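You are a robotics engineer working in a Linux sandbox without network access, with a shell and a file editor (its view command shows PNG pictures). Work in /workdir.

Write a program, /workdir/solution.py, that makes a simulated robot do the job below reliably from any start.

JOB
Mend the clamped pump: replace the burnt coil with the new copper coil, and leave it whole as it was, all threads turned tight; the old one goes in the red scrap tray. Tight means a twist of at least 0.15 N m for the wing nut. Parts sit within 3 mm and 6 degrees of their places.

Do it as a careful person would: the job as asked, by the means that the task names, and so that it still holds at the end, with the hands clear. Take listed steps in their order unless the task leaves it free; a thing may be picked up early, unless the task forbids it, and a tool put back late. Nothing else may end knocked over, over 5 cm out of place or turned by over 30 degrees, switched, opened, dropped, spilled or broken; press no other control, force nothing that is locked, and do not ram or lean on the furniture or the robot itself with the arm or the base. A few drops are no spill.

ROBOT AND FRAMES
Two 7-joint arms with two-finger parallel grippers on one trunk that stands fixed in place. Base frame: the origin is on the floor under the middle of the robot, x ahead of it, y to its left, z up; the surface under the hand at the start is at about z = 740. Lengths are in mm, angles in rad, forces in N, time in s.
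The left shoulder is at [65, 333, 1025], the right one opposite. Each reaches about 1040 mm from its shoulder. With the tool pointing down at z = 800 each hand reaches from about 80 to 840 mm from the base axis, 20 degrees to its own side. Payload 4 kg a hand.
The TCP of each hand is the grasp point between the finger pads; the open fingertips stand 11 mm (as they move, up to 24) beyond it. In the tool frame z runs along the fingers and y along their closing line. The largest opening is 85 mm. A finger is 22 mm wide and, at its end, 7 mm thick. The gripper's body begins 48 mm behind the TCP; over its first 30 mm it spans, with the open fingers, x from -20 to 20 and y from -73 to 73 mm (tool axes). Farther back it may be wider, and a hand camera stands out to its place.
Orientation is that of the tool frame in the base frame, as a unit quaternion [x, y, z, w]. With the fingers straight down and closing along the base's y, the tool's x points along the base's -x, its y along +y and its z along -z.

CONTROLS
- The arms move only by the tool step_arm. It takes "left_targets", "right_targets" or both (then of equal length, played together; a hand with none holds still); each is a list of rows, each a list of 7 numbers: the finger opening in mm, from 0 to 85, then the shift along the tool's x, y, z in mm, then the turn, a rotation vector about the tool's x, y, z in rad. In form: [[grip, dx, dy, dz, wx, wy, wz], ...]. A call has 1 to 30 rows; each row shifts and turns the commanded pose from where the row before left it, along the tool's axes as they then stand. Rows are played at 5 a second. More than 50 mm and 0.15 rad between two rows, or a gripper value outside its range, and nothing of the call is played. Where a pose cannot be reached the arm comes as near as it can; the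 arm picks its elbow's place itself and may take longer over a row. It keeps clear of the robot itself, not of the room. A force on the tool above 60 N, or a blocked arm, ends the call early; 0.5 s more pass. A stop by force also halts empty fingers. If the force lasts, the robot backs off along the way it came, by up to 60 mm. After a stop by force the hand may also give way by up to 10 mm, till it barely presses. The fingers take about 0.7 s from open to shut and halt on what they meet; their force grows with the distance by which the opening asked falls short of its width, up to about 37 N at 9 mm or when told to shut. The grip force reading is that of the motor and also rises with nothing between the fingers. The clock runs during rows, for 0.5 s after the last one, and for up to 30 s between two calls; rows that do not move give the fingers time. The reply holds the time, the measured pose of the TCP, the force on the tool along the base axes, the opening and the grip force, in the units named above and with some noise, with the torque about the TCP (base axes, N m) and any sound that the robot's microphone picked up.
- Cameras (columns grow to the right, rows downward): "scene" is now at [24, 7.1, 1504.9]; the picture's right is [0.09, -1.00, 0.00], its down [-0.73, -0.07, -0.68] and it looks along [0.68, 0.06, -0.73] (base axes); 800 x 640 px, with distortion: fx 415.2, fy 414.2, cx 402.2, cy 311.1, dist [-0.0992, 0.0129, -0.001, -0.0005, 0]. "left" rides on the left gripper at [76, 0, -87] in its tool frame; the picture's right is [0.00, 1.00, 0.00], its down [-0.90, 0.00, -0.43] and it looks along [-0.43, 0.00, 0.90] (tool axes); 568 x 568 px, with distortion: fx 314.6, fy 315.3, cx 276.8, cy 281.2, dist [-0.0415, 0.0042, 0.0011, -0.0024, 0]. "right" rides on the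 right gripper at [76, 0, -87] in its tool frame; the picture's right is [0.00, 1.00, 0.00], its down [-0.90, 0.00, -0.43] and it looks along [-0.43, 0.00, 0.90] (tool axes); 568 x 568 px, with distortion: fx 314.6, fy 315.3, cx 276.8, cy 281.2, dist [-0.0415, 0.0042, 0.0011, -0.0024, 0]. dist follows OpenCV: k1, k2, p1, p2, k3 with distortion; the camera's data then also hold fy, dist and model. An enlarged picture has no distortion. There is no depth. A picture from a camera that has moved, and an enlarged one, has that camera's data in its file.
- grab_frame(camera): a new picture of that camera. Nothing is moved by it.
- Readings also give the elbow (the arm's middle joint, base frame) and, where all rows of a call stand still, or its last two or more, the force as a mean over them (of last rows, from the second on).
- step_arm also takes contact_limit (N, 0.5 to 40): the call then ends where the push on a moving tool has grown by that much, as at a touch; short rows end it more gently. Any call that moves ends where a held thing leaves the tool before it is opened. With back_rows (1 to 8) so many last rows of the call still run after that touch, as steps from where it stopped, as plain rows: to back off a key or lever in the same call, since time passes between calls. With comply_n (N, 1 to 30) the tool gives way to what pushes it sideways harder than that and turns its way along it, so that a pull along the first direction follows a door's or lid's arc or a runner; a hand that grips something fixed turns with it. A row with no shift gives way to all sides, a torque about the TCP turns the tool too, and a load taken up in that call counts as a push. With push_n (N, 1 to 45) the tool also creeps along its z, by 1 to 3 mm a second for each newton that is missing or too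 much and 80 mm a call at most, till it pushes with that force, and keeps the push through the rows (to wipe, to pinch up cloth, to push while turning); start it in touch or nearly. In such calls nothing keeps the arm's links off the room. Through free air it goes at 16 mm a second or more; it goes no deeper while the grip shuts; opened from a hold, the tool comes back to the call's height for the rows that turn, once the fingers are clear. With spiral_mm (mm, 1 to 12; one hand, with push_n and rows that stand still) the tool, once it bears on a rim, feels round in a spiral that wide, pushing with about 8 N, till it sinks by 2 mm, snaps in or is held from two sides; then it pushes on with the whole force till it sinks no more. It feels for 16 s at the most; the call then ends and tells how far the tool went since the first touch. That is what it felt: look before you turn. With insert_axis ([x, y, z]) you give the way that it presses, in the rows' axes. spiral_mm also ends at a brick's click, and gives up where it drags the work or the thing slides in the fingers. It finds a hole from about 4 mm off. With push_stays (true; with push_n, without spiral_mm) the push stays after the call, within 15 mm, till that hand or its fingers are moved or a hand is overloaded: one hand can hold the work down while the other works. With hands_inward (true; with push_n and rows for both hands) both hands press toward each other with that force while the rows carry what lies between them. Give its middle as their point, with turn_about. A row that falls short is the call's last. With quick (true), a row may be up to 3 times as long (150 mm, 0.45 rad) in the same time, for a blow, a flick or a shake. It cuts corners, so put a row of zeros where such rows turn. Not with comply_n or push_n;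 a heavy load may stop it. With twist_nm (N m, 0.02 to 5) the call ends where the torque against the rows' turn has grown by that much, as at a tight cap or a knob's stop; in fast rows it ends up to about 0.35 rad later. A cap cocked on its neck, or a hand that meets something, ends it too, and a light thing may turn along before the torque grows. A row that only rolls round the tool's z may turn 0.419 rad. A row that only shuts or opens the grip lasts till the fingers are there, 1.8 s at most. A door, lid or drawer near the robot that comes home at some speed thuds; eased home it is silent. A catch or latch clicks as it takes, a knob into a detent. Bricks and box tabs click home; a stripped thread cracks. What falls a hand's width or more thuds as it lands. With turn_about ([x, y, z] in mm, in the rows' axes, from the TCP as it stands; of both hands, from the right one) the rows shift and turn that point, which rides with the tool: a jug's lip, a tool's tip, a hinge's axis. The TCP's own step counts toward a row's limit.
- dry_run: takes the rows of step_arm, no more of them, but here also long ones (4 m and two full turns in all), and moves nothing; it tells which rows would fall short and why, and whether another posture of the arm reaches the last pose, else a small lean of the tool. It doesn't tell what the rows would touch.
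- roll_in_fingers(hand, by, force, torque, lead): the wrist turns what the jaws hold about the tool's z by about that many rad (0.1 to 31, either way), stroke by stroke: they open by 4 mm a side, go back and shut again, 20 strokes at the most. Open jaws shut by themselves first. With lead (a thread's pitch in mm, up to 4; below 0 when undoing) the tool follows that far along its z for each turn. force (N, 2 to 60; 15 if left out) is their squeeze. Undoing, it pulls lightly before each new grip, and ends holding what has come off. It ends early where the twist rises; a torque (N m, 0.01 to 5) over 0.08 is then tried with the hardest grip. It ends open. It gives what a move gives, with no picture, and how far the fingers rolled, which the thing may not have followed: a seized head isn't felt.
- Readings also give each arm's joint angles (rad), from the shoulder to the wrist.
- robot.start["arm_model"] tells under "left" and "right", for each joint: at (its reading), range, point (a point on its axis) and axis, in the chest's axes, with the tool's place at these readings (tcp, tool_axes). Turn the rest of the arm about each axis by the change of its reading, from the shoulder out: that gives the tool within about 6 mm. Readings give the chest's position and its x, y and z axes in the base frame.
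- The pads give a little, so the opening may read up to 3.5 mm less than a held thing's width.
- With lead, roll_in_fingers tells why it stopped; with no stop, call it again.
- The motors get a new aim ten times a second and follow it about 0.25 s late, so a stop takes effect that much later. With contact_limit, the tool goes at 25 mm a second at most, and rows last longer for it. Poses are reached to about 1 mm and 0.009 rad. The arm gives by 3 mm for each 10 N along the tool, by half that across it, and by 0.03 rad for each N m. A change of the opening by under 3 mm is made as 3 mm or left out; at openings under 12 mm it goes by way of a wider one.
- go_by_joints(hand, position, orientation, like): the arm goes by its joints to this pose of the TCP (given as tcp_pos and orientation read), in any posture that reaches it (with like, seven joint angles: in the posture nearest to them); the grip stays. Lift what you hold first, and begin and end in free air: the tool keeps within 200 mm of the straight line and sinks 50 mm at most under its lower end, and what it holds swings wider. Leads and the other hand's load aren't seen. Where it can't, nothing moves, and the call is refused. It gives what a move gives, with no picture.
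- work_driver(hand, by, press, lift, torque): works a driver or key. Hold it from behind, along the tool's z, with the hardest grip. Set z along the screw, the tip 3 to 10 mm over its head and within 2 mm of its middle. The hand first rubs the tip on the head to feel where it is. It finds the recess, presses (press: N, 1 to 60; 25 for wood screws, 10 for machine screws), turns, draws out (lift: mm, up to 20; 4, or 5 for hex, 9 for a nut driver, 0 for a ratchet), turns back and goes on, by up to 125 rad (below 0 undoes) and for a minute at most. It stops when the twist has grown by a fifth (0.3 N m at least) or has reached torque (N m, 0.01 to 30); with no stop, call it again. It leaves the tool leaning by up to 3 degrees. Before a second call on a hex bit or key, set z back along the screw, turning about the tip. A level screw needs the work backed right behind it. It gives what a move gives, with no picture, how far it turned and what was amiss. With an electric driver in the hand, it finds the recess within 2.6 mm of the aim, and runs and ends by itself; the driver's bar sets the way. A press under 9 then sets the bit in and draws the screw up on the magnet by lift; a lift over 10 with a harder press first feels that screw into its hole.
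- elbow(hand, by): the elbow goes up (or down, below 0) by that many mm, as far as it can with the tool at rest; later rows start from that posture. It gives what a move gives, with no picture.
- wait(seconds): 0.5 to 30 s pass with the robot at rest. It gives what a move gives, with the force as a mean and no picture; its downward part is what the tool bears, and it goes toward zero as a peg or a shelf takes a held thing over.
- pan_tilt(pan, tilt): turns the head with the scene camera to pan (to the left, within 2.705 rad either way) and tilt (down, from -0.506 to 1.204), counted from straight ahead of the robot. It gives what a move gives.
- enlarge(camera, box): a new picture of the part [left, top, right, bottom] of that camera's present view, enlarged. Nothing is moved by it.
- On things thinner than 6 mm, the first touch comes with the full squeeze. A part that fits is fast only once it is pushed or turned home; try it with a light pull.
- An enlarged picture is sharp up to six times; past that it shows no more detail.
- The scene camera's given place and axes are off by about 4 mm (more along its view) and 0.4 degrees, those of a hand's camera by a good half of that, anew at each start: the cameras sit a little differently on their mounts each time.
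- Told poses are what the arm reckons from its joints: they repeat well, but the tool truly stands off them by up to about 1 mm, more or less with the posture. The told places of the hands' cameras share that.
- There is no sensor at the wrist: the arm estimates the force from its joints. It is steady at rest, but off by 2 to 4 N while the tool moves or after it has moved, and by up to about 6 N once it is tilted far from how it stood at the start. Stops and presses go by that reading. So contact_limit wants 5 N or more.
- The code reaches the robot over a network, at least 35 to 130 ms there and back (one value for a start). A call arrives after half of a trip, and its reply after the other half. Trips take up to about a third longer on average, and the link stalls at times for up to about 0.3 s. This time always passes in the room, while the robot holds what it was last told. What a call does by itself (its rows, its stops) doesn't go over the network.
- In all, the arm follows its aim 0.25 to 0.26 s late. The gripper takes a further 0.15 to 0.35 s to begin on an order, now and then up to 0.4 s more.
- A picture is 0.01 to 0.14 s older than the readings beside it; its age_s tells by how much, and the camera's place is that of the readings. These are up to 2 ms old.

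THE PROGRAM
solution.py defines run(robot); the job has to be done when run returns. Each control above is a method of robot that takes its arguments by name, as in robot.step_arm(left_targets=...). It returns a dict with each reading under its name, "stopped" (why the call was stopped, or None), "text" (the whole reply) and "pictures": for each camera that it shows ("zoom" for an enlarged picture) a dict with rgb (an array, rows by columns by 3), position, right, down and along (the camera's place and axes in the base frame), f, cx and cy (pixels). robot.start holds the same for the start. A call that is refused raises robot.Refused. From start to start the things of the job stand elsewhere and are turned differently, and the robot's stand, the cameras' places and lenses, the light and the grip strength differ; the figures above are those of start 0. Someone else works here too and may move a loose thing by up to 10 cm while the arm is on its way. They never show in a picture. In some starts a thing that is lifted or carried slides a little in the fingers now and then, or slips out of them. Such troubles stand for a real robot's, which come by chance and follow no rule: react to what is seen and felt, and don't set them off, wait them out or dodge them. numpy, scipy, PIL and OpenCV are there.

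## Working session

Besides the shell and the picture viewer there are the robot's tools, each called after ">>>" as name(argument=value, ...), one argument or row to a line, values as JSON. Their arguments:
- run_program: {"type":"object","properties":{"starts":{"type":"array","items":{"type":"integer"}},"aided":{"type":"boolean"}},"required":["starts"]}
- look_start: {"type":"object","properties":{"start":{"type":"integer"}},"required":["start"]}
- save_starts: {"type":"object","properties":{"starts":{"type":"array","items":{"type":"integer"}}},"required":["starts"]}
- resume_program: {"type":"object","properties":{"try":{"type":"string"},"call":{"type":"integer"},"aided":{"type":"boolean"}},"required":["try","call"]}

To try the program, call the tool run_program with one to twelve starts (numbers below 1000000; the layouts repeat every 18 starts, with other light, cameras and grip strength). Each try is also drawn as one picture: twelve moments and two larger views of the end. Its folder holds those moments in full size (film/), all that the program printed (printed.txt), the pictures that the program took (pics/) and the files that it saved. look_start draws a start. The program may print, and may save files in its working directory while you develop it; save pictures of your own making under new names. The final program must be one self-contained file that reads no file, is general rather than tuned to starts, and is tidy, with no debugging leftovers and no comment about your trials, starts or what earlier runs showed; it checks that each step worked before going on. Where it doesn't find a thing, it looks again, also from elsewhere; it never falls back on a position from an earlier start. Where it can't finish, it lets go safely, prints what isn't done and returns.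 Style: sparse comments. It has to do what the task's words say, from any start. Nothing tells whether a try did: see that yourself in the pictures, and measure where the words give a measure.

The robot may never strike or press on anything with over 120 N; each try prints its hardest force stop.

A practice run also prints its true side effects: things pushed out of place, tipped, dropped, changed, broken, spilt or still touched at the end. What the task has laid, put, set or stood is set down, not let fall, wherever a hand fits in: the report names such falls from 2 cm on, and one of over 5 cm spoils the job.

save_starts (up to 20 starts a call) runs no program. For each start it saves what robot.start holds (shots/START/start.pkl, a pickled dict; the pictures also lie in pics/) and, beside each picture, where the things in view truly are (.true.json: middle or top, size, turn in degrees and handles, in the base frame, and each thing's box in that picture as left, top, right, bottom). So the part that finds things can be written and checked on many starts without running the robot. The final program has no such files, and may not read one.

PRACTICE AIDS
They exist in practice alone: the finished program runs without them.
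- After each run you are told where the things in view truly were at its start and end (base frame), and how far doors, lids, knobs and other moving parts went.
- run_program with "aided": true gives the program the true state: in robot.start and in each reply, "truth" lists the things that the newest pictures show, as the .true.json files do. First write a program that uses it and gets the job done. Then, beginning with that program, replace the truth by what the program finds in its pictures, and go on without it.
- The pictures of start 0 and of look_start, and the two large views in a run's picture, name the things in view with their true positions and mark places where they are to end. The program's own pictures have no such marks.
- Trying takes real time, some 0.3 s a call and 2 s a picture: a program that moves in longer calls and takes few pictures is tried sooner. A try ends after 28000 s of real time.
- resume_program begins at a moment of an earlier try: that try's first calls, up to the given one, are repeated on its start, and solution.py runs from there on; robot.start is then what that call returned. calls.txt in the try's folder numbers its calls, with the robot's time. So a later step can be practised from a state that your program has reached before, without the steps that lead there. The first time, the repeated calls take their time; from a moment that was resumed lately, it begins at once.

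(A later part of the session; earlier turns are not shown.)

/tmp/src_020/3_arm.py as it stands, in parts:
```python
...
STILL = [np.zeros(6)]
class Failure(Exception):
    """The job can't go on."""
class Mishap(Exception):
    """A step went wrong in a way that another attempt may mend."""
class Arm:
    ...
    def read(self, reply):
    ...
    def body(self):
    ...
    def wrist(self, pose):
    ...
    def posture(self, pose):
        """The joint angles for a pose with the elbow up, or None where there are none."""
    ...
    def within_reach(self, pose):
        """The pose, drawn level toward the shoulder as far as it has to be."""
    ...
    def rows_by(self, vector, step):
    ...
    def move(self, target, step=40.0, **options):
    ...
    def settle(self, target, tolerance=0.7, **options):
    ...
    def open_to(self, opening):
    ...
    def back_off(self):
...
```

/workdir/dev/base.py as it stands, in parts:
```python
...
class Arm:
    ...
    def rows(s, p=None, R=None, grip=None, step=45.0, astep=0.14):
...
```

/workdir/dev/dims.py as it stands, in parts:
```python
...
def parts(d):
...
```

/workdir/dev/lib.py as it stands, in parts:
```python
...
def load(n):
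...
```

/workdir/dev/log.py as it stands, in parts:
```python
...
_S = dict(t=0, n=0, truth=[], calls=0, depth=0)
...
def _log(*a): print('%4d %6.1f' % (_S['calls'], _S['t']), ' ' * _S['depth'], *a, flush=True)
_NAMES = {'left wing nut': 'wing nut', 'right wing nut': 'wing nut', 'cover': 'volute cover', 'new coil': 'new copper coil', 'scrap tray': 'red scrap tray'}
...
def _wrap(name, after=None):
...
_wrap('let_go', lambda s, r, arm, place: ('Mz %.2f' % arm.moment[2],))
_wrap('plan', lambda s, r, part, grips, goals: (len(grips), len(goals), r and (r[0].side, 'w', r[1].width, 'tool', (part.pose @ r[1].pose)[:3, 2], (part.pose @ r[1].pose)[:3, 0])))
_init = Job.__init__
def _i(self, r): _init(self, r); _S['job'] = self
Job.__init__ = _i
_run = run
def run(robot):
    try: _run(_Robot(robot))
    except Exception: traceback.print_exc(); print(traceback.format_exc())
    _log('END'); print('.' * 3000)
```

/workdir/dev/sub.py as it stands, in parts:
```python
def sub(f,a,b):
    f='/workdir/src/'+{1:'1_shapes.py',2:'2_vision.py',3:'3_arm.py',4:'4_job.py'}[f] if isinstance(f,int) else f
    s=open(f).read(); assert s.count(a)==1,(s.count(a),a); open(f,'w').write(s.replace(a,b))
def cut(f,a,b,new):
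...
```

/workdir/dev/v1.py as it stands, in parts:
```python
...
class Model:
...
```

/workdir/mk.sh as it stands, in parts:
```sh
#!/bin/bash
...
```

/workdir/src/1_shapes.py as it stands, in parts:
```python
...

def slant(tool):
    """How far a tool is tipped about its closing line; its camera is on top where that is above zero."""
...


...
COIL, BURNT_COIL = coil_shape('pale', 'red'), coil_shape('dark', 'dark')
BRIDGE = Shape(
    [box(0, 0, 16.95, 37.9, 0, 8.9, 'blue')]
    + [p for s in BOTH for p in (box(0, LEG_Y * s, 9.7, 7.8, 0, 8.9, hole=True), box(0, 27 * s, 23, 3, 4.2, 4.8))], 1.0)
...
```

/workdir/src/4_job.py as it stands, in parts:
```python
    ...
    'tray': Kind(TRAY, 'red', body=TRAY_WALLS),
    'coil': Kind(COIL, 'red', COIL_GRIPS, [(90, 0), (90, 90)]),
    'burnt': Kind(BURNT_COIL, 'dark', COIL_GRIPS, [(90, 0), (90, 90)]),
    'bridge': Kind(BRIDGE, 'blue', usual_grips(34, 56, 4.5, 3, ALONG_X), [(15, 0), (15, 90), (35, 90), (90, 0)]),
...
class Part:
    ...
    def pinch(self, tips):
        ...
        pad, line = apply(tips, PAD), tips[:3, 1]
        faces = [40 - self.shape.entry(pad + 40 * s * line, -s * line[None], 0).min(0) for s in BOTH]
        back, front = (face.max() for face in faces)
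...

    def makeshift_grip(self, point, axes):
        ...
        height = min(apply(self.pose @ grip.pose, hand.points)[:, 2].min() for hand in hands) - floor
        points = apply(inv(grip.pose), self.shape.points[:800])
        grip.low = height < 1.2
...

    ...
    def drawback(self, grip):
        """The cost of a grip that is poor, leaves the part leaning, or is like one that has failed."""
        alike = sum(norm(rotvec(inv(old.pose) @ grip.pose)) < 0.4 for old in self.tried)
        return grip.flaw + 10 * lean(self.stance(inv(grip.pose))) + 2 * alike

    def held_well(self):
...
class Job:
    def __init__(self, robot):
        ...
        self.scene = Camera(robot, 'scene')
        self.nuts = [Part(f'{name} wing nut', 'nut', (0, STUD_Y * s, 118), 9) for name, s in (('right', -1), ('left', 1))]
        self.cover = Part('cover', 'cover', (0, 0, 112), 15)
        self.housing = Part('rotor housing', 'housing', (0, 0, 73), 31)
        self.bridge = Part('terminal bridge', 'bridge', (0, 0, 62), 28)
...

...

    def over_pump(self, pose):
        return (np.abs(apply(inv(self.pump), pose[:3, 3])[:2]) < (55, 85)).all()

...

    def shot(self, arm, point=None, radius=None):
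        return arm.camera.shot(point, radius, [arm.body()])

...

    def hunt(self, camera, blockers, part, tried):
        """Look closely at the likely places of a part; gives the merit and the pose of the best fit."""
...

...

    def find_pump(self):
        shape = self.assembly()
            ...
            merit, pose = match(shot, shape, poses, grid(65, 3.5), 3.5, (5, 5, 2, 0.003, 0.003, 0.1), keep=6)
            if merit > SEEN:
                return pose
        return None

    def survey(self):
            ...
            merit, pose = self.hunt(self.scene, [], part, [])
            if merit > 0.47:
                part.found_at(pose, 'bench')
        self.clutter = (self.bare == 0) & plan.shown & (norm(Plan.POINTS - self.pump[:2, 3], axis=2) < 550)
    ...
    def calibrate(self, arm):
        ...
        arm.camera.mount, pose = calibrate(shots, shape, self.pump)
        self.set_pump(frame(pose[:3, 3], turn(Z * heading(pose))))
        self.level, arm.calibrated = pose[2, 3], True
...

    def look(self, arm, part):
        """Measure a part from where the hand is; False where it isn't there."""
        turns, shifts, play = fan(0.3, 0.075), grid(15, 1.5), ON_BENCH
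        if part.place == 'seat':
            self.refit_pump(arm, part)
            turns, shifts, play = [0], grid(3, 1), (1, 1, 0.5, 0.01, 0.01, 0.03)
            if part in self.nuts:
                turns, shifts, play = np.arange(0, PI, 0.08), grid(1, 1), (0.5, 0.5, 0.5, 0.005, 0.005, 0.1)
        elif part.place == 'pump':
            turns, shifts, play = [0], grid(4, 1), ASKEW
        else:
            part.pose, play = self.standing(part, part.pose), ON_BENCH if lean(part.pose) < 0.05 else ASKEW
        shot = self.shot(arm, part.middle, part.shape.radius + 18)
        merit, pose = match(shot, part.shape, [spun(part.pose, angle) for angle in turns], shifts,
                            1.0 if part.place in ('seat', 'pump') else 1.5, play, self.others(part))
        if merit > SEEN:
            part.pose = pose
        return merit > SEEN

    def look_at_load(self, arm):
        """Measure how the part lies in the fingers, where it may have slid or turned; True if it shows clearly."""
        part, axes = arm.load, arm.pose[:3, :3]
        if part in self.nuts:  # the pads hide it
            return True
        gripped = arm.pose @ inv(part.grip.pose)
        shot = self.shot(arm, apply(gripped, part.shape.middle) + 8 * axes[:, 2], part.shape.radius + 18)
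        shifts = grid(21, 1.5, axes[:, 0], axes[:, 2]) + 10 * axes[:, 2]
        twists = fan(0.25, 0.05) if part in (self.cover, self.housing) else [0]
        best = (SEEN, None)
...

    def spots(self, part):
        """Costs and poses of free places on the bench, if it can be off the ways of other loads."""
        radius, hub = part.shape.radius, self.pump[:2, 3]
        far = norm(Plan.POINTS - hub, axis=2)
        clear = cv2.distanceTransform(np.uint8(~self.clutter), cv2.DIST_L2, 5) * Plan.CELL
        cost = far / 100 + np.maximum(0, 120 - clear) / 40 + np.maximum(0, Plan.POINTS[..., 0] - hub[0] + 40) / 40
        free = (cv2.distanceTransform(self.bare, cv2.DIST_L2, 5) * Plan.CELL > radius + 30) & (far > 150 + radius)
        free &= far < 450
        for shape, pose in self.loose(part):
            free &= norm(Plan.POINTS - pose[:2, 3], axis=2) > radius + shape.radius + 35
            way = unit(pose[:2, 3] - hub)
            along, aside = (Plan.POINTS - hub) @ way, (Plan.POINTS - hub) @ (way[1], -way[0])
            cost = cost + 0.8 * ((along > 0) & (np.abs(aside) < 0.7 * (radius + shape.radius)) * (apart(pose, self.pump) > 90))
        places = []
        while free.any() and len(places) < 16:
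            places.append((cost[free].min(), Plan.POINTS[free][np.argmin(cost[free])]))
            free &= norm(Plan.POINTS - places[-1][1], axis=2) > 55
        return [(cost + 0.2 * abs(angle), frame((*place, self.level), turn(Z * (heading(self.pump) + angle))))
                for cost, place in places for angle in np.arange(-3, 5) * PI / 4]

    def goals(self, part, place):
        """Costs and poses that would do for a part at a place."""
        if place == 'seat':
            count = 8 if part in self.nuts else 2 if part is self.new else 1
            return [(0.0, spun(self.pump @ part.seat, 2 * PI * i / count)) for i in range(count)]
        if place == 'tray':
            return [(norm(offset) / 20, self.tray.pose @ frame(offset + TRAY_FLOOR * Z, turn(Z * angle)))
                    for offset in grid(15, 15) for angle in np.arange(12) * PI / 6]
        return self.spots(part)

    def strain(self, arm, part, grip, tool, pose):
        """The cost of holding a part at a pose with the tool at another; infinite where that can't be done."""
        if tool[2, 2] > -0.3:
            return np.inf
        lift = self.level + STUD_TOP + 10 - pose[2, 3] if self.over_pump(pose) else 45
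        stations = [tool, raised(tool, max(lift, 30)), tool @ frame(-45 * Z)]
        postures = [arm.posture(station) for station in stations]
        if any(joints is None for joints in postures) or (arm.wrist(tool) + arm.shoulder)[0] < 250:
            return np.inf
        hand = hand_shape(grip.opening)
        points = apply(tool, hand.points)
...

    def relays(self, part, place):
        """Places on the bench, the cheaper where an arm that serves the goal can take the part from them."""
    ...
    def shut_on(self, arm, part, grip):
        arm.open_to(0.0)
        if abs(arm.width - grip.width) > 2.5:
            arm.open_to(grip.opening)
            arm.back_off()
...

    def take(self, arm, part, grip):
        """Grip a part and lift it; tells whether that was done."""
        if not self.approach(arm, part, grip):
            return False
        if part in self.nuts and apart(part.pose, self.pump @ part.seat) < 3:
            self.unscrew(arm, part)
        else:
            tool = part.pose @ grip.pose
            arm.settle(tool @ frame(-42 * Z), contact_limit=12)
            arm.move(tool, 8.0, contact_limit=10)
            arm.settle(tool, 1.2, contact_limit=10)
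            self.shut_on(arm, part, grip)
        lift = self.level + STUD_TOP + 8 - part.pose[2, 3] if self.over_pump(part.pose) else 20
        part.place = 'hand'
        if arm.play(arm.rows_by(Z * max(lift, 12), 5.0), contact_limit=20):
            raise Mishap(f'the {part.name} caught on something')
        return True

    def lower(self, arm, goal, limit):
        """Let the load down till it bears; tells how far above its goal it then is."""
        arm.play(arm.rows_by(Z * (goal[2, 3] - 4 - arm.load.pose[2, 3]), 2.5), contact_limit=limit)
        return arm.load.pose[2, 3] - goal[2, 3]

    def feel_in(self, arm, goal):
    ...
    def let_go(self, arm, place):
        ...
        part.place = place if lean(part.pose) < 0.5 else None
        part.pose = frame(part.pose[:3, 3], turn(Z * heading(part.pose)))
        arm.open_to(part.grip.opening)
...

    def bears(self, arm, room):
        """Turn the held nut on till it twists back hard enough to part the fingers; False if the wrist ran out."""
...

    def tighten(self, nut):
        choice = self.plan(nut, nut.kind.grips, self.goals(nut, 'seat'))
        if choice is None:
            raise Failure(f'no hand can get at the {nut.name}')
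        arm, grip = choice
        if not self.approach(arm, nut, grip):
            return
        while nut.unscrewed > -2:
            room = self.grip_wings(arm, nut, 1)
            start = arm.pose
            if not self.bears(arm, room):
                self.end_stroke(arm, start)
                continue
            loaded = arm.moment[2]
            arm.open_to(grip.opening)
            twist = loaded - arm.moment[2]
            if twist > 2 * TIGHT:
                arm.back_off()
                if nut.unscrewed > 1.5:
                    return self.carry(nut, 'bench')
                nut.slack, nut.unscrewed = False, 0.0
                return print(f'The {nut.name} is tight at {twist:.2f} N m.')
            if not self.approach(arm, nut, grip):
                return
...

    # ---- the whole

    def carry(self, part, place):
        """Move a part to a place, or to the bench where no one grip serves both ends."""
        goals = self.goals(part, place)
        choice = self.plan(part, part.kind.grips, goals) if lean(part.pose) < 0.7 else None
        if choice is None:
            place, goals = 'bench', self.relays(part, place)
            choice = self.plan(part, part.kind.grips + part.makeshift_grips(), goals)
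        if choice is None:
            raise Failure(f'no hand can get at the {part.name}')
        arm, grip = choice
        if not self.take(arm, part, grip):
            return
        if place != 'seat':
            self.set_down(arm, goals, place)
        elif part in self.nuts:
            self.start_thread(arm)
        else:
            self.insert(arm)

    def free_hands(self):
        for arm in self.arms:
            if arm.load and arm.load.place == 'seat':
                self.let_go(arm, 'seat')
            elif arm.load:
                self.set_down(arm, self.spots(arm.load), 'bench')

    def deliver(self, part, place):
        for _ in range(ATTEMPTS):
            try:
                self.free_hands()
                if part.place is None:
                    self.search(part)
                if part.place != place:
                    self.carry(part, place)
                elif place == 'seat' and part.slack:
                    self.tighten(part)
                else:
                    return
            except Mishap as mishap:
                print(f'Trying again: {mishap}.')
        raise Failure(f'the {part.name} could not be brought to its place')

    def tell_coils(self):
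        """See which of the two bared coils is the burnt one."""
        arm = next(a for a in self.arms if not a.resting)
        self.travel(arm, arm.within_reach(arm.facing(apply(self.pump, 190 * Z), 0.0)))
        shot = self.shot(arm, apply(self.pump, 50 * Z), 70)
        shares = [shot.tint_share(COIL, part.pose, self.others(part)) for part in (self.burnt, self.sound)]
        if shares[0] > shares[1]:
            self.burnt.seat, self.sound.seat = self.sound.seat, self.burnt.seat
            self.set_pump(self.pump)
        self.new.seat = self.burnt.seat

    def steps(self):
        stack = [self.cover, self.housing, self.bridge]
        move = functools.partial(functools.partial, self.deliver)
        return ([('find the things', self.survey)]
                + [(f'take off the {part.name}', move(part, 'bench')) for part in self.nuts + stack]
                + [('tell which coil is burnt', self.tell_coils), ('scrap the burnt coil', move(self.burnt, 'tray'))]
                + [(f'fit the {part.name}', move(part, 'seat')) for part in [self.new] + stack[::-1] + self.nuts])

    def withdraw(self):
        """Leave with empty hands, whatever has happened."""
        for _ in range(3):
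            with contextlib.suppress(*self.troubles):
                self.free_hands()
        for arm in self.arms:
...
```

```bash
cd /workdir; python3 - <<'E'
exec(open('/workdir/dev/sub.py').read())
sub(1, "BRIDGE = Shape(\n", "COIL_BODY = Shape([box(0, 0, 19, 17, 0, 38)])\nBRIDGE = Shape(\n")
sub(4, '''COIL_GRIPS, [(90, 0), (90, 90)]),
    'burnt': Kind(BURNT_COIL, 'dark', COIL_GRIPS, [(90, 0), (90, 90)]),''', '''COIL_GRIPS, [(90, 0), (90, 90)], body=COIL_BODY),
    'burnt': Kind(BURNT_COIL, 'dark', COIL_GRIPS, [(90, 0), (90, 90)], body=COIL_BODY),''')
sub(4, "faces = [40 - self.shape.entry(", "faces = [40 - self.kind.body.entry(")
sub(4, "points = apply(inv(grip.pose), self.shape.points[:800])", "points = apply(inv(grip.pose), self.kind.body.points[:800])")
sub(4, '''        """The cost of a grip that is poor, leaves the part leaning, or is like one that has failed."""
        alike = sum(norm(rotvec(inv(old.pose) @ grip.pose)) < 0.4 for old in self.tried)
        return grip.flaw + 10 * lean(self.stance(inv(grip.pose))) + 2 * alike
''', '''        """The cost of a grip that is poor, leaves the part leaning, or is like one that has been tried."""
        alike = sum(norm(rotvec(inv(old.pose) @ grip.pose)) < 0.4 for old in self.tried)
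        angle = lean(self.stance(inv(grip.pose)))
        return grip.flaw + min(10 * angle, 6 + 2.5 * angle) + 1.5 * alike
''')
sub(4, '''        self.nuts = [Part(f'{name} wing nut', 'nut', (0, STUD_Y * s, 118), 9) for name, s in (('right', -1), ('left', 1))]
        self.cover = Part('cover', 'cover', (0, 0, 112), 15)
''', '''        self.nuts = [Part('right wing nut', 'nut', (0, -STUD_Y, 118), 9),
                     Part('left wing nut', 'nut', (0, STUD_Y, 118), 9)]
        self.cover = Part('cover', 'cover', (0, 0, 112), 15)
        self.ring = Part('seal ring', 'ring', (0, 0, 104.3), 21)
''')
cut(4, '    def over_pump(self, pose):', '    def shot(self, arm', '''    def over_pump(self, points):
        return (np.abs(apply(inv(self.pump), points)[..., :2]) < (55, 85)).all(-1)

    def floor(self, points):
        """The height of what lies under points: the bench, the pump's plate or the tray's floor."""
        height = self.level + PLATE * self.over_pump(points)
        if self.tray.place is None:
            return height
        return height + TRAY_FLOOR * (np.abs(apply(inv(self.tray.pose), points)[..., :2]) < (60, 45)).all(-1)

    def standing(self, part, pose):
        floor = self.level if part is self.tray else self.floor(apply(pose, part.shape.middle))
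        return raised(pose, floor - part.bottom(pose))

    def clearance(self, pose):
        """How far a part has to be lifted from a pose to be free of the pump."""
        return (self.level + STUD_TOP + 8 - pose[2, 3]) * self.over_pump(pose[:3, 3])

''')
cut(4, '    def hunt(self, camera', '    def find_pump(self)', '''    def fit(self, shot, part, poses, shifts, step, play, keep=4):
        """Match a part; if its two ends differ, the other way round is tried too."""
        best = match(shot, part.shape, poses, shifts, step, play, self.others(part), keep=keep)
        if not part.kind.symmetric:
            other = match(shot, part.shape, [best[1] @ HALF_TURN], grid(1, 1), step, play, self.others(part), keep=1)
            best = max(best, other, key=rank)
        return best

    def hunt(self, camera, blockers, part, tried):
        """Look closely at the likely places of a part; gives the merit and the pose of the best fit."""
        radius, step = part.shape.radius, max(1.5, part.shape.radius / 20)
        turns = np.arange(0, 2 * PI, 2 * step / radius)
        upright = (turns[turns < PI] if part.kind.symmetric else turns, [np.eye(3)])
        stances = [(FLAT, *upright)]
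        if part.pose is not None and part.kind.sides:
            stances += [(ASKEW, *upright), (ASKEW, turns, part.kind.sides)]
        best = (0.0, None)
        for point in self.candidates(camera.shot(blockers=blockers), part, tried):
            tried.append(point[:2])
            shot = camera.shot(point, 1.6 * radius + 25, blockers)
            shifts = grid(0.5 * radius + 15, step)
            shifts[:, 2] = (self.floor(point + shifts) - self.floor(point)) * (part is not self.tray)
            for play, angles, sides in stances:
                if best[0] < 0.72:
                    poses = [self.standing(part, frame(point, turn(Z * angle) @ side) @ frame(-part.shape.middle))
                             for angle in angles for side in sides]
                    best = max(best, self.fit(shot, part, poses, shifts, step, play, keep=8), key=rank)
            if best[0] > CLEARLY_SEEN:
                break
        return best

    def hover(self, arm, roll=0.0):
        self.bring(arm)
        self.travel(arm, arm.within_reach(arm.facing(apply(self.pump, 200 * Z), roll * arm.sign)))

    def hunt_on_pump(self, arm, part):
        """Look for a part on or over its seat, where it may sit askew."""
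        self.hover(arm, 1.5)
        self.refit_pump(arm)
        seat = self.pump @ part.seat
        middle = apply(seat, part.shape.middle)
        shot = self.shot(arm, middle + Z * part.entry / 2, part.shape.radius + part.entry / 2 + 15)
        turns = fan(0.35, 0.07) if part in (self.cover, self.housing) else fan(PI / 2, 0.12)
        poses = [nudged(spun(seat, angle), 0, tilt, middle) for tilt in grid(0.24, 0.12) for angle in turns]
        shifts = np.concatenate([grid(8, 2) + Z * height for height in np.arange(-2, part.entry + 5, 2)])
        return self.fit(shot, part, poses, shifts, 2.0, ASKEW, keep=12)

    def search(self, part):
        """Find a part that isn't where it was thought to be, from one place after another."""
        around = self.pump if part.pose is None else part.pose
        offsets = [(0, 0), (-110, 0), (90, 0), (0, 200), (0, -200), (-200, 250), (-200, -250), (100, 160), (100, -160)]
        part.place, best, tried = None, (SEEN, None, None), []
        for i, offset in enumerate(offsets[2 * (part.pose is None):]):
            point = np.r_[around[:2, 3] + offset, self.level + 250]
            arm = min(self.arms, key=lambda a: norm(point - a.shoulder) + 200 * a.resting - 1e4 * bool(a.load))
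            self.bring(arm)
            if not arm.load:
                arm.open_to(85.0)
            if i == 0 and part.entry and apart(around, self.pump @ part.seat) < 60:
                best = max(best, (*self.hunt_on_pump(arm, part), 'pump'), key=rank)
            if best[0] < CLEARLY_SEEN:
                self.travel(arm, arm.within_reach(arm.facing(point, (0, 1.3, -1.3)[i % 3])))
                best = max(best, (*self.hunt(arm.camera, [arm.body()], part, tried), 'bench'), key=rank)
            if best[0] > CLEARLY_SEEN:
                break
        if best[1] is None:
            raise Failure(f'the {part.name} is nowhere to be seen')
        part.found_at(*best[1:])
        if part not in self.nuts and self.seated(part):
            part.place = 'seat'

    def seated(self, part):
        offset = inv(self.pump @ part.seat) @ part.pose
        yaw = wrap(2 * heading(offset)) / 2 if part.kind.symmetric else heading(offset)
        return norm(offset[:3, 3]) < 2.5 and lean(offset) < 0.05 and (abs(yaw) < 0.1 or part is self.ring)

''')
sub(4, "if i == 0 and part.entry and apart(around, self.pump @ part.seat) < 60:", "if i == 0 and part.pose is not None and part.entry and apart(around, self.pump @ part.seat) < 60:")
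sub(4, "            if merit > 0.47:\n", "            if merit > SEEN:\n")
cut(4, '    def look(self, arm, part):', '    def look_at_load(', '''    def look(self, arm, part):
        """Measure a part from where the hand is; False where it isn't there."""
        if part.place == 'seat':
            self.refit_pump(arm, part)
        shot = self.shot(arm, part.middle, part.shape.radius + 18)

        def near(pose, turns, reach, step, play):
            return self.fit(shot, part, [spun(pose, angle) for angle in turns], grid(reach, step), step, play)

        if part.place == 'seat' and part in self.nuts:
            best = near(part.pose, np.arange(0, PI, 0.08), 1, 1, (0.5, 0.5, 0.5, 0.005, 0.005, 0.1))
        elif part.place == 'seat':
            best = near(part.pose, [0], 3, 1, (1, 1, 0.5, 0.01, 0.01, 0.03))
        elif part.place == 'pump':
            best = near(part.pose, [0], 4, 1, ASKEW)
        else:
            best = (0.0, None)
            if lean(part.pose) < 0.3:
                best = near(self.standing(part, levelled(part.pose)), fan(0.3, 0.075), 15, 1.5, FLAT)
            if best[0] < 0.6 or lean(part.pose) > 0.03:
                merit, pose = near(part.pose, fan(0.3, 0.075), 15, 1.5, ASKEW)
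                settled = self.standing(part, pose)
                best = max(best, (0.9 * merit, settled if abs(settled[2, 3] - pose[2, 3]) < 1.5 else pose), key=rank)
        if best[0] > SEEN:
            part.pose = best[1]
        return best[0] > SEEN

''')
sub(1, '''def slant(tool):''', '''def levelled(pose):
    return frame(pose[:3, 3], turn(Z * heading(pose)))


def slant(tool):''')
sub(4, "self.set_pump(frame(pose[:3, 3], turn(Z * heading(pose))))", "self.set_pump(levelled(pose))")
sub(4, "part.pose = frame(part.pose[:3, 3], turn(Z * heading(part.pose)))", "part.pose = levelled(part.pose)")
cut(4, '    def spots(self, part):', '    def relays(self, part, place):', '''    def spots(self, part):
        """Costs and poses of free places on the bench, if it can be off the ways of other loads."""
        radius, hub = part.shape.radius, self.pump[:2, 3]

        def distance(pose):
            return norm(Plan.POINTS - pose[:2, 3], axis=2)

        def room(mask):
            return cv2.distanceTransform(np.uint8(mask), cv2.DIST_L2, 5) * Plan.CELL

        free = (room(self.bare) > radius + 30) & (distance(self.pump) > 150 + radius) & (distance(self.pump) < 450)
        cost = (distance(self.pump @ part.seat) / 100 + np.maximum(0, 120 - room(~self.clutter)) / 40
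                + np.maximum(0, Plan.POINTS[..., 0] - hub[0] + 40) / 40)
        for shape, pose in self.loose(part):
            free &= distance(pose) > radius + shape.radius + 35
            way = unit(pose[:2, 3] - hub)
            along, aside = (Plan.POINTS - hub) @ way, (Plan.POINTS - hub) @ (way[1], -way[0])
            cost += 0.8 * ((along > 0) & (np.abs(aside) < 0.7 * (radius + shape.radius)) & (apart(pose, self.pump) > 90))
            if lean(pose) > 0.3 or part.place == 'bench':
                cost += np.maximum(0, 160 - distance(pose)) / 40
        places = []
        while free.any() and len(places) < 16:
            places.append((cost[free].min(), Plan.POINTS[free][np.argmin(cost[free])]))
            free &= norm(Plan.POINTS - places[-1][1], axis=2) > 55
        return [(cost + 0.2 * abs(angle), frame((*place, self.level), turn(Z * (heading(self.pump) + angle))))
                for cost, place in places for angle in np.arange(-3, 5) * PI / 4]

    def goals(self, part, place):
        """Costs and poses that would do for a part at a place."""
        if place == 'seat':
            count = 8 if part in (*self.nuts, self.ring) else 2 if part is self.new else 1
            return [(0.0, spun(self.pump @ part.seat, 2 * PI * i / count)) for i in range(count)]
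        if place == 'tray':
            return [(norm(offset) / 20, self.tray.pose @ frame(offset + TRAY_FLOOR * Z, turn(Z * angle)))
                    for offset in grid(15, 15) for angle in np.arange(12) * PI / 6]
        return self.spots(part)

    def strain(self, arm, part, grip, tool, pose):
        """The cost of holding a part at a pose with the tool at another; infinite where that can't be done."""
        stations = [tool, tool @ frame(-45 * Z), raised(tool, max(self.clearance(pose), 45))]
        postures = [arm.posture(station) for station in stations]
        if tool[2, 2] > -0.3 or any(joints is None for joints in postures) or (arm.wrist(tool) + arm.shoulder)[0] < 250:
            return np.inf
        hand = hand_shape(grip.opening)
        points = apply(tool, hand.points)
        room = np.min(points[:, 2] + 0.1 * hand.points[:, 2].clip(-120, 0)) - self.level + 4
        for (shape, at), station in itertools.product(self.others(part), stations[:1 + (tool[2, 2] > -0.95)]):
            near = apply(inv(at) @ station, hand.points)
            near = near[norm(near - shape.middle, axis=1) < shape.radius + 25]
            if len(near) and room > 1:
                room = min(room, shape.gaps(near).min(), hand.gaps(apply(inv(station) @ at, shape.points[:1200])).min())
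        if room < 1:
            return np.inf
        return (max(0, max(norm(arm.wrist(station)) for station in stations) - 705) / 12
                + 2 * max(0, abs(postures[0][6]) - 2.2) + 3 * np.arccos(min(1, -tool[2, 2])) + max(0, 5 - room) / 4
                + 15 * np.mean(self.clutter[Plan.cells(points)] & (points[:, 2] < self.level + 160)))

    def best_goal(self, arm, part, grip, in_hand, goals, limit=np.inf):
        stance, best = part.stance(in_hand), (limit, None)
        for cost, goal in sorted(goals, key=rank):
            if cost < best[0]:
                goal = goal @ stance
                best = min(best, (cost + self.strain(arm, part, grip, goal @ inv(in_hand), goal), goal), key=rank)
        return best

    def plan(self, part, grips, goals):
        """The arm and the grip that bring a part to one of the goals most easily, or None."""
        starts = [(self.strain(arm, part, grip, part.pose @ grip.pose, part.pose) + drawback
                   + arm.resting + 2 * (not arm.calibrated), arm, grip)
                  for grip, drawback in zip(grips, map(part.drawback, grips)) for arm in self.arms]
        least, choice = np.inf, None
        for i, (cost, arm, grip) in enumerate(sorted(starts, key=rank)):
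            if cost < least and (i < 24 or not choice):
                rest, goal = self.best_goal(arm, part, grip, inv(grip.pose), goals, least - cost)
                if goal is not None:
                    least, choice = cost + rest, (arm, grip)
        return choice

''')
sub(4, '''        if abs(arm.width - grip.width) > 2.5:
''', '''        if abs(arm.width - grip.width) > (5 if grip.flaw and grip.width > 8 else 2.5):
''')
cut(4, '    def take(self, arm, part, grip):', '    def lower(self', '''    def take(self, arm, part, grip):
        """Grip a part and lift it; tells whether that was done."""
        if not self.approach(arm, part, grip):
            return False
        if grip.flaw:
            part.tried.append(grip)
        if part in self.nuts and apart(part.pose, self.pump @ part.seat) < 3:
            self.unscrew(arm, part)
        else:
            tool = raised(part.pose @ grip.pose, 2 * grip.low)
            arm.settle(tool @ frame(-42 * Z), contact_limit=12)
            arm.move(tool, 8.0, contact_limit=10)
            arm.settle(tool, 0.6 if grip.low else 1.2, contact_limit=10)
            if grip.low:
                arm.play(arm.rows_by(-8 * Z, 1), contact_limit=7)
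                arm.play(arm.rows_by(Z * (0.2 + fingertip(grip.width) - fingertip(grip.opening)), 2))
            self.shut_on(arm, part, grip)
        part.place = 'hand'
        if arm.play(arm.rows_by(Z * max(self.clearance(part.pose), 15), 5.0), contact_limit=20):
            raise Mishap(f'the {part.name} caught on something')
        return True

''')
cut(4, '    def carry(self, part, place):', '    def free_hands(self):', '''    def carry(self, part, place):
        """Move a part to a place, or to the bench where no one grip serves both ends; False if none serves."""
        goals = self.goals(part, place)
        choice = self.plan(part, part.kind.grips, goals) if lean(part.pose) < 0.7 else None
        if choice is None:
            grips = part.makeshift_grips()
            choice = self.plan(part, grips, goals) if place == 'tray' else None
        if choice is None:
            place, goals = 'bench', self.relays(part, place)
            choice = self.plan(part, part.kind.grips + grips, goals)
        if choice is None:
            return False
        arm, grip = choice
        if self.take(arm, part, grip):
            if place != 'seat':
                self.set_down(arm, goals, place)
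            elif part in self.nuts:
                self.start_thread(arm)
            else:
                self.insert(arm)
        return True

    def make_room(self, part):
        """Move the nearest loose part away from one that no hand can get at; else doubt what was seen."""
        around = [p for p in self.parts if p.place in ('bench', 'pump') and p not in (part, self.tray)
                  and apart(p.pose, part.pose) < p.shape.radius + 110]
        if not any(self.carry(p, 'bench') for p in sorted(around, key=lambda p: apart(p.pose, part.pose))):
            part.place = None
            raise Mishap(f'no hand can get at the {part.name}')

''')
cut(4, '    def deliver(self, part, place):', '    def withdraw(self):', '''    def deliver(self, part, place):
        for _ in range(ATTEMPTS):
            try:
                self.free_hands()
                for lost in self.parts:
                    if lost.place is None:
                        self.search(lost)
                if part.place == place and not (place == 'seat' and part.slack):
                    return part.tried.clear()
                if not (self.tighten(part) if part.place == place else self.carry(part, place)):
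                    self.make_room(part)
            except Mishap as mishap:
                print(f'Trying again: {mishap}.')
        raise Failure(f'the {part.name} could not be brought to its place')

    def tell_coils(self):
        """See which of the two bared coils is the burnt one."""
        arm = min(self.arms, key=lambda a: a.resting)
        self.hover(arm)
        shot = self.shot(arm, apply(self.pump, 50 * Z), 70)
        shares = [shot.tint_share(COIL, part.pose, self.others(part)) for part in (self.burnt, self.sound)]
        if shares[0] > shares[1]:
            self.burnt.seat, self.sound.seat = self.sound.seat, self.burnt.seat
            self.set_pump(self.pump)
        self.new.seat = self.burnt.seat

    def check_ring(self):
        """The seal ring rides on the housing, but a fall may have shaken it off."""
        arm = min(self.arms, key=lambda a: a.resting)
        self.hover(arm, 1.5)
        self.ring.pose = self.pump @ self.ring.seat
        if not (self.look(arm, self.ring) and self.seated(self.ring)):
            self.ring.place = None
            self.parts.append(self.ring)
            self.deliver(self.ring, 'seat')

    def steps(self):
        def moves(words, parts, place):
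            return [(f'{words} the {part.name}', functools.partial(self.deliver, part, place)) for part in parts]

        return [('find the things', self.survey),
                *moves('take off', [*self.nuts, self.cover, self.housing, self.bridge], 'bench'),
                ('tell which coil is burnt', self.tell_coils),
                *moves('scrap', [self.burnt], 'tray'),
                *moves('fit', [self.new, self.bridge, self.housing], 'seat'),
                ('check the seal ring', self.check_ring),
                *moves('fit', [self.cover, *self.nuts], 'seat')]

''')
cut(4, '    def tighten(self, nut):', '    # ---- the whole', '''    def tighten(self, nut):
        """Turn a started nut tight; False if no hand can get at it."""
        choice = self.plan(nut, nut.kind.grips, self.goals(nut, 'seat'))
        if choice is None:
            return False
        arm, grip = choice
        while self.approach(arm, nut, grip) and nut.place == 'seat':
            while not self.stroke(arm, nut):
                if nut.unscrewed < -2:
                    raise Failure(f'the {nut.name} does not get tight')
            loaded = arm.moment[2]
            arm.open_to(grip.opening)
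            twist = loaded - arm.moment[2]
            if twist > 2 * TIGHT:
                arm.back_off()
                if nut.unscrewed > 1.5:  # it binds too early
                    return self.carry(nut, 'bench')
                nut.slack, nut.unscrewed = False, 0.0
                print(f'The {nut.name} is tight at {twist:.2f} N m.')
                break
        return True

''')
cut(4, '    def bears(self, arm, room):', '    def tighten(self, nut):', '''    def stroke(self, arm, nut):
        """Turn a nut on as far as the wrist goes; True once it twists back hard enough to part the fingers."""
        room = self.grip_wings(arm, nut, 1)
        start, snug, parted = arm.pose, arm.width, False
        while room > 0.05:
            near, before = nut.unscrewed < 0.6, nut.unscrewed
            self.turn_nut(arm, min(room, 0.25 if near else PI / 2), 0.07 if near else 0.3, twist_nm=0.6)
            room -= max(0.05, 2 * PI * (before - nut.unscrewed))
            if arm.width > snug + (0.2 if parted else 1.2):
                return True
            parted = arm.width > snug + 0.2
        self.end_stroke(arm, start)
        return False

''')
E
grep -n "ON_BENCH\|SURELY\|in_tray\|over_pump\|ALL_ROUND" src/*.py; ./mk.sh
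```

```text
src/4_job.py:189:    def over_pump(self, points):
src/4_job.py:194:        height = self.level + PLATE * self.over_pump(points)
src/4_job.py:205:        return (self.level + STUD_TOP + 8 - pose[2, 3]) * self.over_pump(pose[:3, 3])
1681 solution.py
```

```bash
cd /workdir; python3 - <<'E'
exec(open('/workdir/dev/sub.py').read())
sub(4, '''            while not self.stroke(arm, nut):
                if nut.unscrewed < -2:
                    raise Failure(f'the {nut.name} does not get tight')
''', '''            while not self.stroke(arm, nut):
                pass
''')
sub(4, '''        room = self.grip_wings(arm, nut, 1)
        start, snug''', '''        if nut.unscrewed < -2:
            raise Failure(f'the {nut.name} does not get tight')
        room = self.grip_wings(arm, nut, 1)
        start, snug''')
sub('/workdir/dev/log.py', "_init = Job.__init__\n", '''_wrap('make_room'); _wrap('check_ring')
import pickle as _pk
def _dump(job):
    if any(a.load for a in job.arms) or job.clutter is None: return
    st = dict(pump=job.pump, level=job.level, bare=np.packbits(job.bare), clutter=np.packbits(job.clutter), step=_S.get('step'), ring=job.ring in job.parts, calls=_S['calls'],
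              parts={p.name: {k: getattr(p, k) for k in ('pose', 'place', 'unscrewed', 'slack', 'seat')} for p in job.parts},
              arms=[(a.camera.mount, a.calibrated, a.opening, a.resting) for a in job.arms], D=_S.get('D'))
    _pk.dump(st, open('state%04d.pkl' % _S['calls'], 'wb'))
_free = Job.free_hands
def _fh(self): _free(self); _dump(self)
Job.free_hands = _fh
_steps = Job.steps
def _st(self):
    def mark(i, f):
        def g(): _S['step'] = i; f()
        return g
    return [(n, mark(i, f)) for i, (n, f) in enumerate(_steps(self))][_S.get('from', 0):]
Job.steps = _st
_init = Job.__init__
''')
sub('/workdir/dev/log.py', "def _i(self, r): _init(self, r); _S['job'] = self\n", '''def _i(self, r):
    if 'RESUME' not in globals():
        _init(self, r); _S['job'] = self
        return _pk.dump({k: v for k, v in r.start.items() if k != 'truth'}, open('start.pkl', 'wb'))
    now, r.start = r.start, _pk.loads(RESUME[0]); st = _pk.loads(RESUME[1])
    _pk.dump(r.start, open('start.pkl', 'wb'))
    _init(self, r); _S['job'] = self
    shape = Plan.POINTS.shape[:2]; un = lambda a: np.unpackbits(a)[:shape[0] * shape[1]].reshape(shape)
    self.pump, self.level, self.bare, self.clutter = st['pump'], st['level'], un(st['bare']), un(st['clutter']) > 0
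    if st['ring']: self.parts.append(self.ring)
    for p in self.parts: p.__dict__.update(st['parts'][p.name])
    if 'left_tcp_pos' not in now: now = r.wait(seconds=0.5); _S['calls'] = 1
    for a, s in zip(self.arms, st['arms']): a.camera.mount, a.calibrated, a.opening, a.resting = s; a.read(now)
    _S['from'], _S['D'] = st['step'], st['D']; _S['calls'] += st['calls']
    if st['ring'] and st['step'] == 11: self.parts.remove(self.ring)
''')
sub('/workdir/dev/log.py', "r and (r[0].side, 'w', r[1].width, 'tool', (part.pose @ r[1].pose)[:3, 2], (part.pose @ r[1].pose)[:3, 0])", "r and '%s w%.1f flaw %.1f low %d slant %.0f roll %.0f -> lean %.0f' % (r[0].side, r[1].width, r[1].flaw, r[1].low, np.degrees(slant(part.pose @ r[1].pose)), np.degrees(np.arcsin((part.pose @ r[1].pose)[2, 1])), np.degrees(lean(part.stance(inv(r[1].pose)))))")
E
cat > dev/drop.py <<'E'

# ==== dev: practice drops near the pump
_D = dict(rng=None, key=None, near=None)
_S.setdefault('D', None)
_play = Arm.play
def _dplay(self, rows, **o):
    part = self.load
    if not part or part.place != 'hand' or 'push_n' in o or 'twist_nm' in o or o.get('contact_limit', 20) < 20: return _play(self, rows, **o)
    job = _S['job']
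    if _S['D'] is None: _S['D'] = {}
    if _D['rng'] is None: _D['rng'] = np.random.default_rng(int(abs(job.robot.start['left_tcp_pos'][0]) * 10) + SEED)
    rng = _D['rng']
    if _D['key'] is not _D.get('new'):
        _D['key'] = _D.get('new'); _D['way'] = 0
        out = apart(part.pose, job.pump @ part.seat) < 10
        n = _S['D'].get(part.name, 0)
        _D['near'], _D['at'] = (rng.uniform(0, 70), rng.uniform(0, 30)) if not out else (200, rng.uniform(20, 140))
        if n >= COUNT.get(part.name.split()[-1], 0) or (out and rng.random() > OUT) or _D['flaw']: _D['at'] = 1e9
    pose = self.pose.copy()
    for k, row in enumerate(rows):
        pose = pose @ frame(row[:3], turn(row[3:]))
        if apart(pose @ part.in_hand, job.pump @ part.seat) < _D['near'] + 3: _D['way'] += norm(row[:3])
        if _D['way'] > _D['at']:
            _D['at'] = 1e9; _S['D'][part.name] = _S['D'].get(part.name, 0) + 1
            stop = _play(self, rows[:k + 1], **o)
            rel = apply(inv(job.pump), part.pose[:3, 3])
            self.robot.step_arm(**{self.side + '_targets': [[min(85, self.width + 10.), 0, 0, 0, 0, 0, 0]] * 6})
            seen = ''
            for cam in (self.side, 'scene'):
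                if not seen: self.robot.grab_frame(camera=cam)
                for t in _S['truth']:
                    if t['name'] == _NAMES.get(part.name, part.name) and 'centre' in t and not seen and not any(p is not part and p.shape is part.shape and norm(p.middle - t['centre']) < 8 for p in job.nuts):
                        seen = 'rest %s foot %.0f tilt %s went %.0f' % (apply(inv(job.pump), t['centre']), t['foot_top_z'][0] - 740, t['tilt'], norm(np.array(t['centre'][:2]) - part.middle[:2]))
            _log('DROP', part.name, 'from', rel, seen)
            return _play(self, STILL * 3)
    return _play(self, rows, **o)
Arm.play = _dplay
_shut = Job.shut_on
def _dshut(self, arm, part, grip): _D['new'] = object(); _D['flaw'] = grip.flaw; return _shut(self, arm, part, grip)
Job.shut_on = _dshut
def _skip(self, nut): nut.slack = False; return True
Job.tighten = _skip
SEED, OUT = 0, 0.3
COUNT = dict(nut=2, cover=1, housing=1, bridge=1, coil=1)
E
cat > dev/res.sh <<'E'
#!/bin/bash
# res.sh TRYDIR CALL [extra]: build a solution that resumes from that state
cd /workdir
python3 - "$1" "$2" <<'P'
import sys, base64, zlib, pickle, numpy as np
d, n = 'runs/' + sys.argv[1], int(sys.argv[2])
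s = pickle.load(open(d + '/start.pkl', 'rb'))
for p in s['pictures'].values(): p['rgb'] = np.asarray(p['rgb'])
b = [base64.b64encode(zlib.compress(x)).decode() for x in (pickle.dumps(s), open(d + '/state%04d.pkl' % n, 'rb').read())]
open('/tmp/resume.py', 'w').write('import base64, zlib\nRESUME = [zlib.decompress(base64.b64decode(x)) for x in %r]\n' % b)
P
./mk.sh "$3 /tmp/resume.py"
E
chmod +x dev/res.sh; grep -h '"name"' shots/0/*/*.true.json shots/0/*.true.json 2>/dev/null | head -0; python3 -c "
import json,glob
print({t['name'] for f in glob.glob('/workdir/shots/0/**/*.true.json', recursive=True) for t in (lambda d: d if isinstance(d,list) else d.get('things',[]))(json.load(open(f)))})"; ./mk.sh dev/drop.py; cat /tmp/feas.py | head -40
```

```text
{'copper coil', 'seal ring', 'red scrap tray', 'wing nut', 'volute cover', 'rotor housing', 'new copper coil', 'terminal bridge', 'burnt coil'}
1758 solution.py
exec(open('/workdir/dev/lib.py').read())
class R:
    class Refused(Exception): pass
    start = pickle.load(open('/workdir/shots/3/start.pkl','rb'))
j = Job(R)
j.set_pump(frame((668,100,740)))
j.bare = np.ones(Plan.POINTS.shape[:2], np.uint8); j.bare[0,0]=0; j.clutter = j.bare == 0
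rng = np.random.default_rng(0)
for part in (j.new, j.nuts[0], j.cover, j.housing, j.bridge):
  if part is j.new: part.seat = j.burnt.seat
  for k, side in enumerate([np.eye(3)] + part.kind.sides):
        xy = (820, 395) if k == 0 else (520, -100)
        part.pose = j.standing(part, frame((*xy, 740), turn(Z*rng.uniform(0,6.3)) @ side)); part.place = 'bench'
        t = time.time()
        goals = j.spots(part); grips = part.kind.grips + part.makeshift_grips()
        c = j.plan(part, grips, goals)
        head = '%s lean %.0f roll %.0f: %d grips' % (part.name, np.degrees(lean(part.pose)), np.degrees(np.arctan2(side[2,0], side[2,1])), len(grips))
        if c is None: print(head, None, '%.1fs' % (time.time()-t)); continue
        arm, grip = c
        cost, goal = j.best_goal(arm, part, grip, inv(grip.pose), goals)
        print(head, arm.side, 'w %.1f' % grip.width, 'pick z %.2f' % (part.pose @ grip.pose)[2,2], 'cost %.1f' % cost, 'lean %.0f' % np.degrees(lean(goal)), 'z %.2f' % (goal @ grip.pose)[2, 2], '%.1fs' % (time.time()-t))
  part.place = None
```

```bash
cd /workdir; cat > /tmp/feas.py <<'E'
exec(open('/workdir/dev/lib.py').read())
from multiprocessing import Pool
class R:
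    class Refused(Exception): pass
    start = pickle.load(open('/workdir/shots/3/start.pkl','rb'))
def one(a):
    name, tilt, roll, seed = a
    rng = np.random.default_rng(seed)
    j = Job(R)
    for arm in j.arms: arm.calibrated = True
    j.set_pump(frame([(668,100,740),(718,250,740),(618,-50,740)][seed % 3]))
    j.bare = np.ones(Plan.POINTS.shape[:2], np.uint8); j.bare[Plan.POINTS[..., 0] < j.pump[0, 3] - 400] = 0; j.bare[Plan.POINTS[..., 0] > j.pump[0, 3] + 150] = 0; j.clutter = j.bare == 0
    j.new.seat = j.burnt.seat
    order = [j.nuts[0], j.nuts[1], j.cover, j.housing, j.bridge, j.burnt]
    part = dict(nut=j.nuts[0], cover=j.cover, housing=j.housing, bridge=j.bridge, coil=j.burnt)[name]
    for p in order[:order.index(part) + 1]: p.place = None
    while True:
        xy = rng.uniform(-1, 1, 2) * (70 + 2 * part.shape.radius, 100 + 2 * part.shape.radius)
        pose = j.standing(part, frame(apply(j.pump, (*xy, 0)), turn(Z * rng.uniform(0, 6.3)) @ turn(X * np.radians(tilt)) @ turn(Z * np.radians(roll))))
        if j.assembly().gaps(apply(inv(j.pump) @ pose, part.shape.points)).min() > -0.1: break
    part.pose, part.place = pose, 'bench'
    t = time.time(); goals = j.spots(part); grips = part.kind.grips + part.makeshift_grips()
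    c = j.plan(part, grips, goals)
    if c is None: return '%s t%d at %s NONE' % (name, tilt, xy.round())
    arm, g = c
    return '%s t%d at %s %s w%.0f f%.1f s%.0f -> l%.0f (%.0fs)' % (name, tilt, xy.round(), arm.side[0], g.width, g.flaw, np.degrees(slant(pose @ g.pose)), np.degrees(lean(part.stance(inv(g.pose)))), time.time() - t)
work = [('nut', 120, 0, s) for s in range(30)] + [('nut', 0, 0, s) for s in range(9)] + [(n, t, r, s) for n, t, r in (('coil', 90, 0), ('housing', 58, 90), ('cover', 120, -90)) for s in range(9)]
with Pool(2) as p: print('\n'.join(p.map(one, work, 1)))
E
OMP_NUM_THREADS=1 python3 /tmp/feas.py | paste - - | cut -c1-160
```

```text
nut t120 at [-102.   85.] l w30 f2.6 s-29 -> l25 (5s)	nut t120 at [  2. 122.] l w30 f2.6 s-0 -> l86 (5s)
nut t120 at [-86.  27.] l w30 f2.6 s-29 -> l25 (5s)	nut t120 at [-87. -71.] l w30 f2.6 s-29 -> l25 (4s)
nut t120 at [93.  3.] l w30 f12.6 s43 -> l45 (2s)	nut t120 at [64. 83.] l w30 f11.2 s-43 -> l17 (3s)
nut t120 at [-26. 132.] l w30 f2.6 s-29 -> l25 (3s)	nut t120 at [ 26. 108.] l w8 f10.7 s-29 -> l26 (2s)
nut t120 at [-36. 132.] l w30 f2.6 s-29 -> l25 (4s)	nut t120 at [ 78. -58.] NONE
nut t120 at [ 96. -79.] l w30 f2.6 s-29 -> l25 (3s)	nut t120 at [-78.  -0.] r w30 f2.6 s-29 -> l25 (4s)
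nut t120 at [-53. 121.] l w30 f2.8 s-14 -> l40 (4s)	nut t120 at [77. 96.] l w25 f14.3 s14 -> l83 (2s)
nut t120 at [76. 38.] r w19 f12.4 s-0 -> l120 (3s)	nut t120 at [-96.  19.] r w29 f2.9 s-14 -> l100 (7s)
nut t120 at [79. 96.] l w13 f3.0 s-29 -> l115 (2s)	nut t120 at [-102.  -67.] r w30 f2.6 s-29 -> l25 (5s)
nut t120 at [-88. 127.] l w30 f2.6 s-29 -> l25 (4s)	nut t120 at [-17. 115.] l w30 f2.6 s-0 -> l54 (3s)
nut t120 at [-85. 132.] r w30 f2.6 s-29 -> l25 (4s)	nut t120 at [59. 29.] NONE
nut t120 at [74. 91.] l w13 f3.0 s-29 -> l115 (2s)	nut t120 at [41. 38.] NONE
nut t120 at [-36. -26.] NONE	nut t120 at [ -72. -135.] l w30 f2.6 s0 -> l54 (3s)
nut t120 at [ -2. -72.] r w8 f10.7 s-29 -> l26 (3s)	nut t120 at [ 42. -50.] NONE
nut t120 at [ 74. 104.] l w29 f2.5 s14 -> l71 (3s)	nut t120 at [-95.   2.] l w30 f2.6 s-29 -> l25 (4s)
nut t0 at [-102.   85.] r w3 f0.0 s0 -> l0 (2s)	nut t0 at [  2. 122.] l w3 f0.0 s0 -> l0 (2s)
nut t0 at [-50. -55.] l w30 f2.7 s-43 -> l0 (3s)	nut t0 at [-87. -71.] l w3 f0.0 s0 -> l0 (3s)
nut t0 at [93.  3.] l w30 f11.1 s29 -> l0 (2s)	nut t0 at [ -45. -121.] r w3 f0.0 s0 -> l0 (2s)
nut t0 at [-26. 132.] l w3 f0.0 s0 -> l0 (2s)	nut t0 at [ 26. 108.] l w3 f0.0 s0 -> l0 (1s)
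nut t0 at [-36. 132.] r w3 f0.0 s0 -> l0 (2s)	coil t90 at [-129.  102.] l w38 f0.5 s-43 -> l0 (3s)
coil t90 at [  3. 147.] l w38 f0.6 s0 -> l24 (2s)	coil t90 at [-64. -66.] l w38 f0.0 s67 -> l0 (3s)
coil t90 at [-111.  -86.] l w38 f0.5 s-43 -> l0 (3s)	coil t90 at [118.   4.] l w38 f0.6 s14 -> l90 (1s)
coil t90 at [ 81. 101.] l w38 f0.0 s67 -> l0 (3s)	coil t90 at [-34. 159.] l w38 f0.6 s-29 -> l17 (3s)
coil t90 at [ 33. 130.] l w38 f0.6 s14 -> l41 (3s)	coil t90 at [-46. 159.] l w38 f0.6 s-29 -> l17 (3s)
housing t58 at [  54. -104.] r w56 f1.6 s-29 -> l0 (2s)	housing t58 at [  5. 204.] l w56 f1.7 s-14 -> l0 (2s)
housing t58 at [-94. -91.] l w56 f1.6 s-29 -> l0 (4s)	housing t58 at [-163. -119.] l w56 f1.6 s29 -> l0 (3s)
housing t58 at [174.   5.] l w56 f2.1 s-0 -> l0 (2s)	housing t58 at [120. 140.] l w53 f1.7 s-29 -> l0 (3s)
housing t58 at [-49. 221.] l w56 f1.6 s29 -> l0 (3s)	housing t58 at [ 49. 180.] l w56 f1.6 s29 -> l0 (3s)
housing t58 at [-68. 221.] l w56 f1.6 s-29 -> l0 (3s)	cover t120 at [  56. -109.] r w56 f1.7 s-43 -> l17 (2s)
cover t120 at [  5. 212.] l w56 f1.6 s-0 -> l86 (2s)	cover t120 at [-98. -95.] l w56 f1.7 s-43 -> l17 (3s)
cover t120 at [-171. -124.] l w56 f1.7 s-43 -> l17 (3s)	cover t120 at [182.   5.] l w54 f11.3 s-43 -> l17 (2s)
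cover t120 at [126. 145.] l w56 f1.7 s-43 -> l17 (3s)	cover t120 at [-52. 230.] l w56 f1.7 s-43 -> l17 (3s)
cover t120 at [ 51. 187.] l w56 f2.0 s-29 -> l26 (2s)	cover t120 at [-71. 230.] l w56 f1.7 s-43 -> l17 (3s)
```

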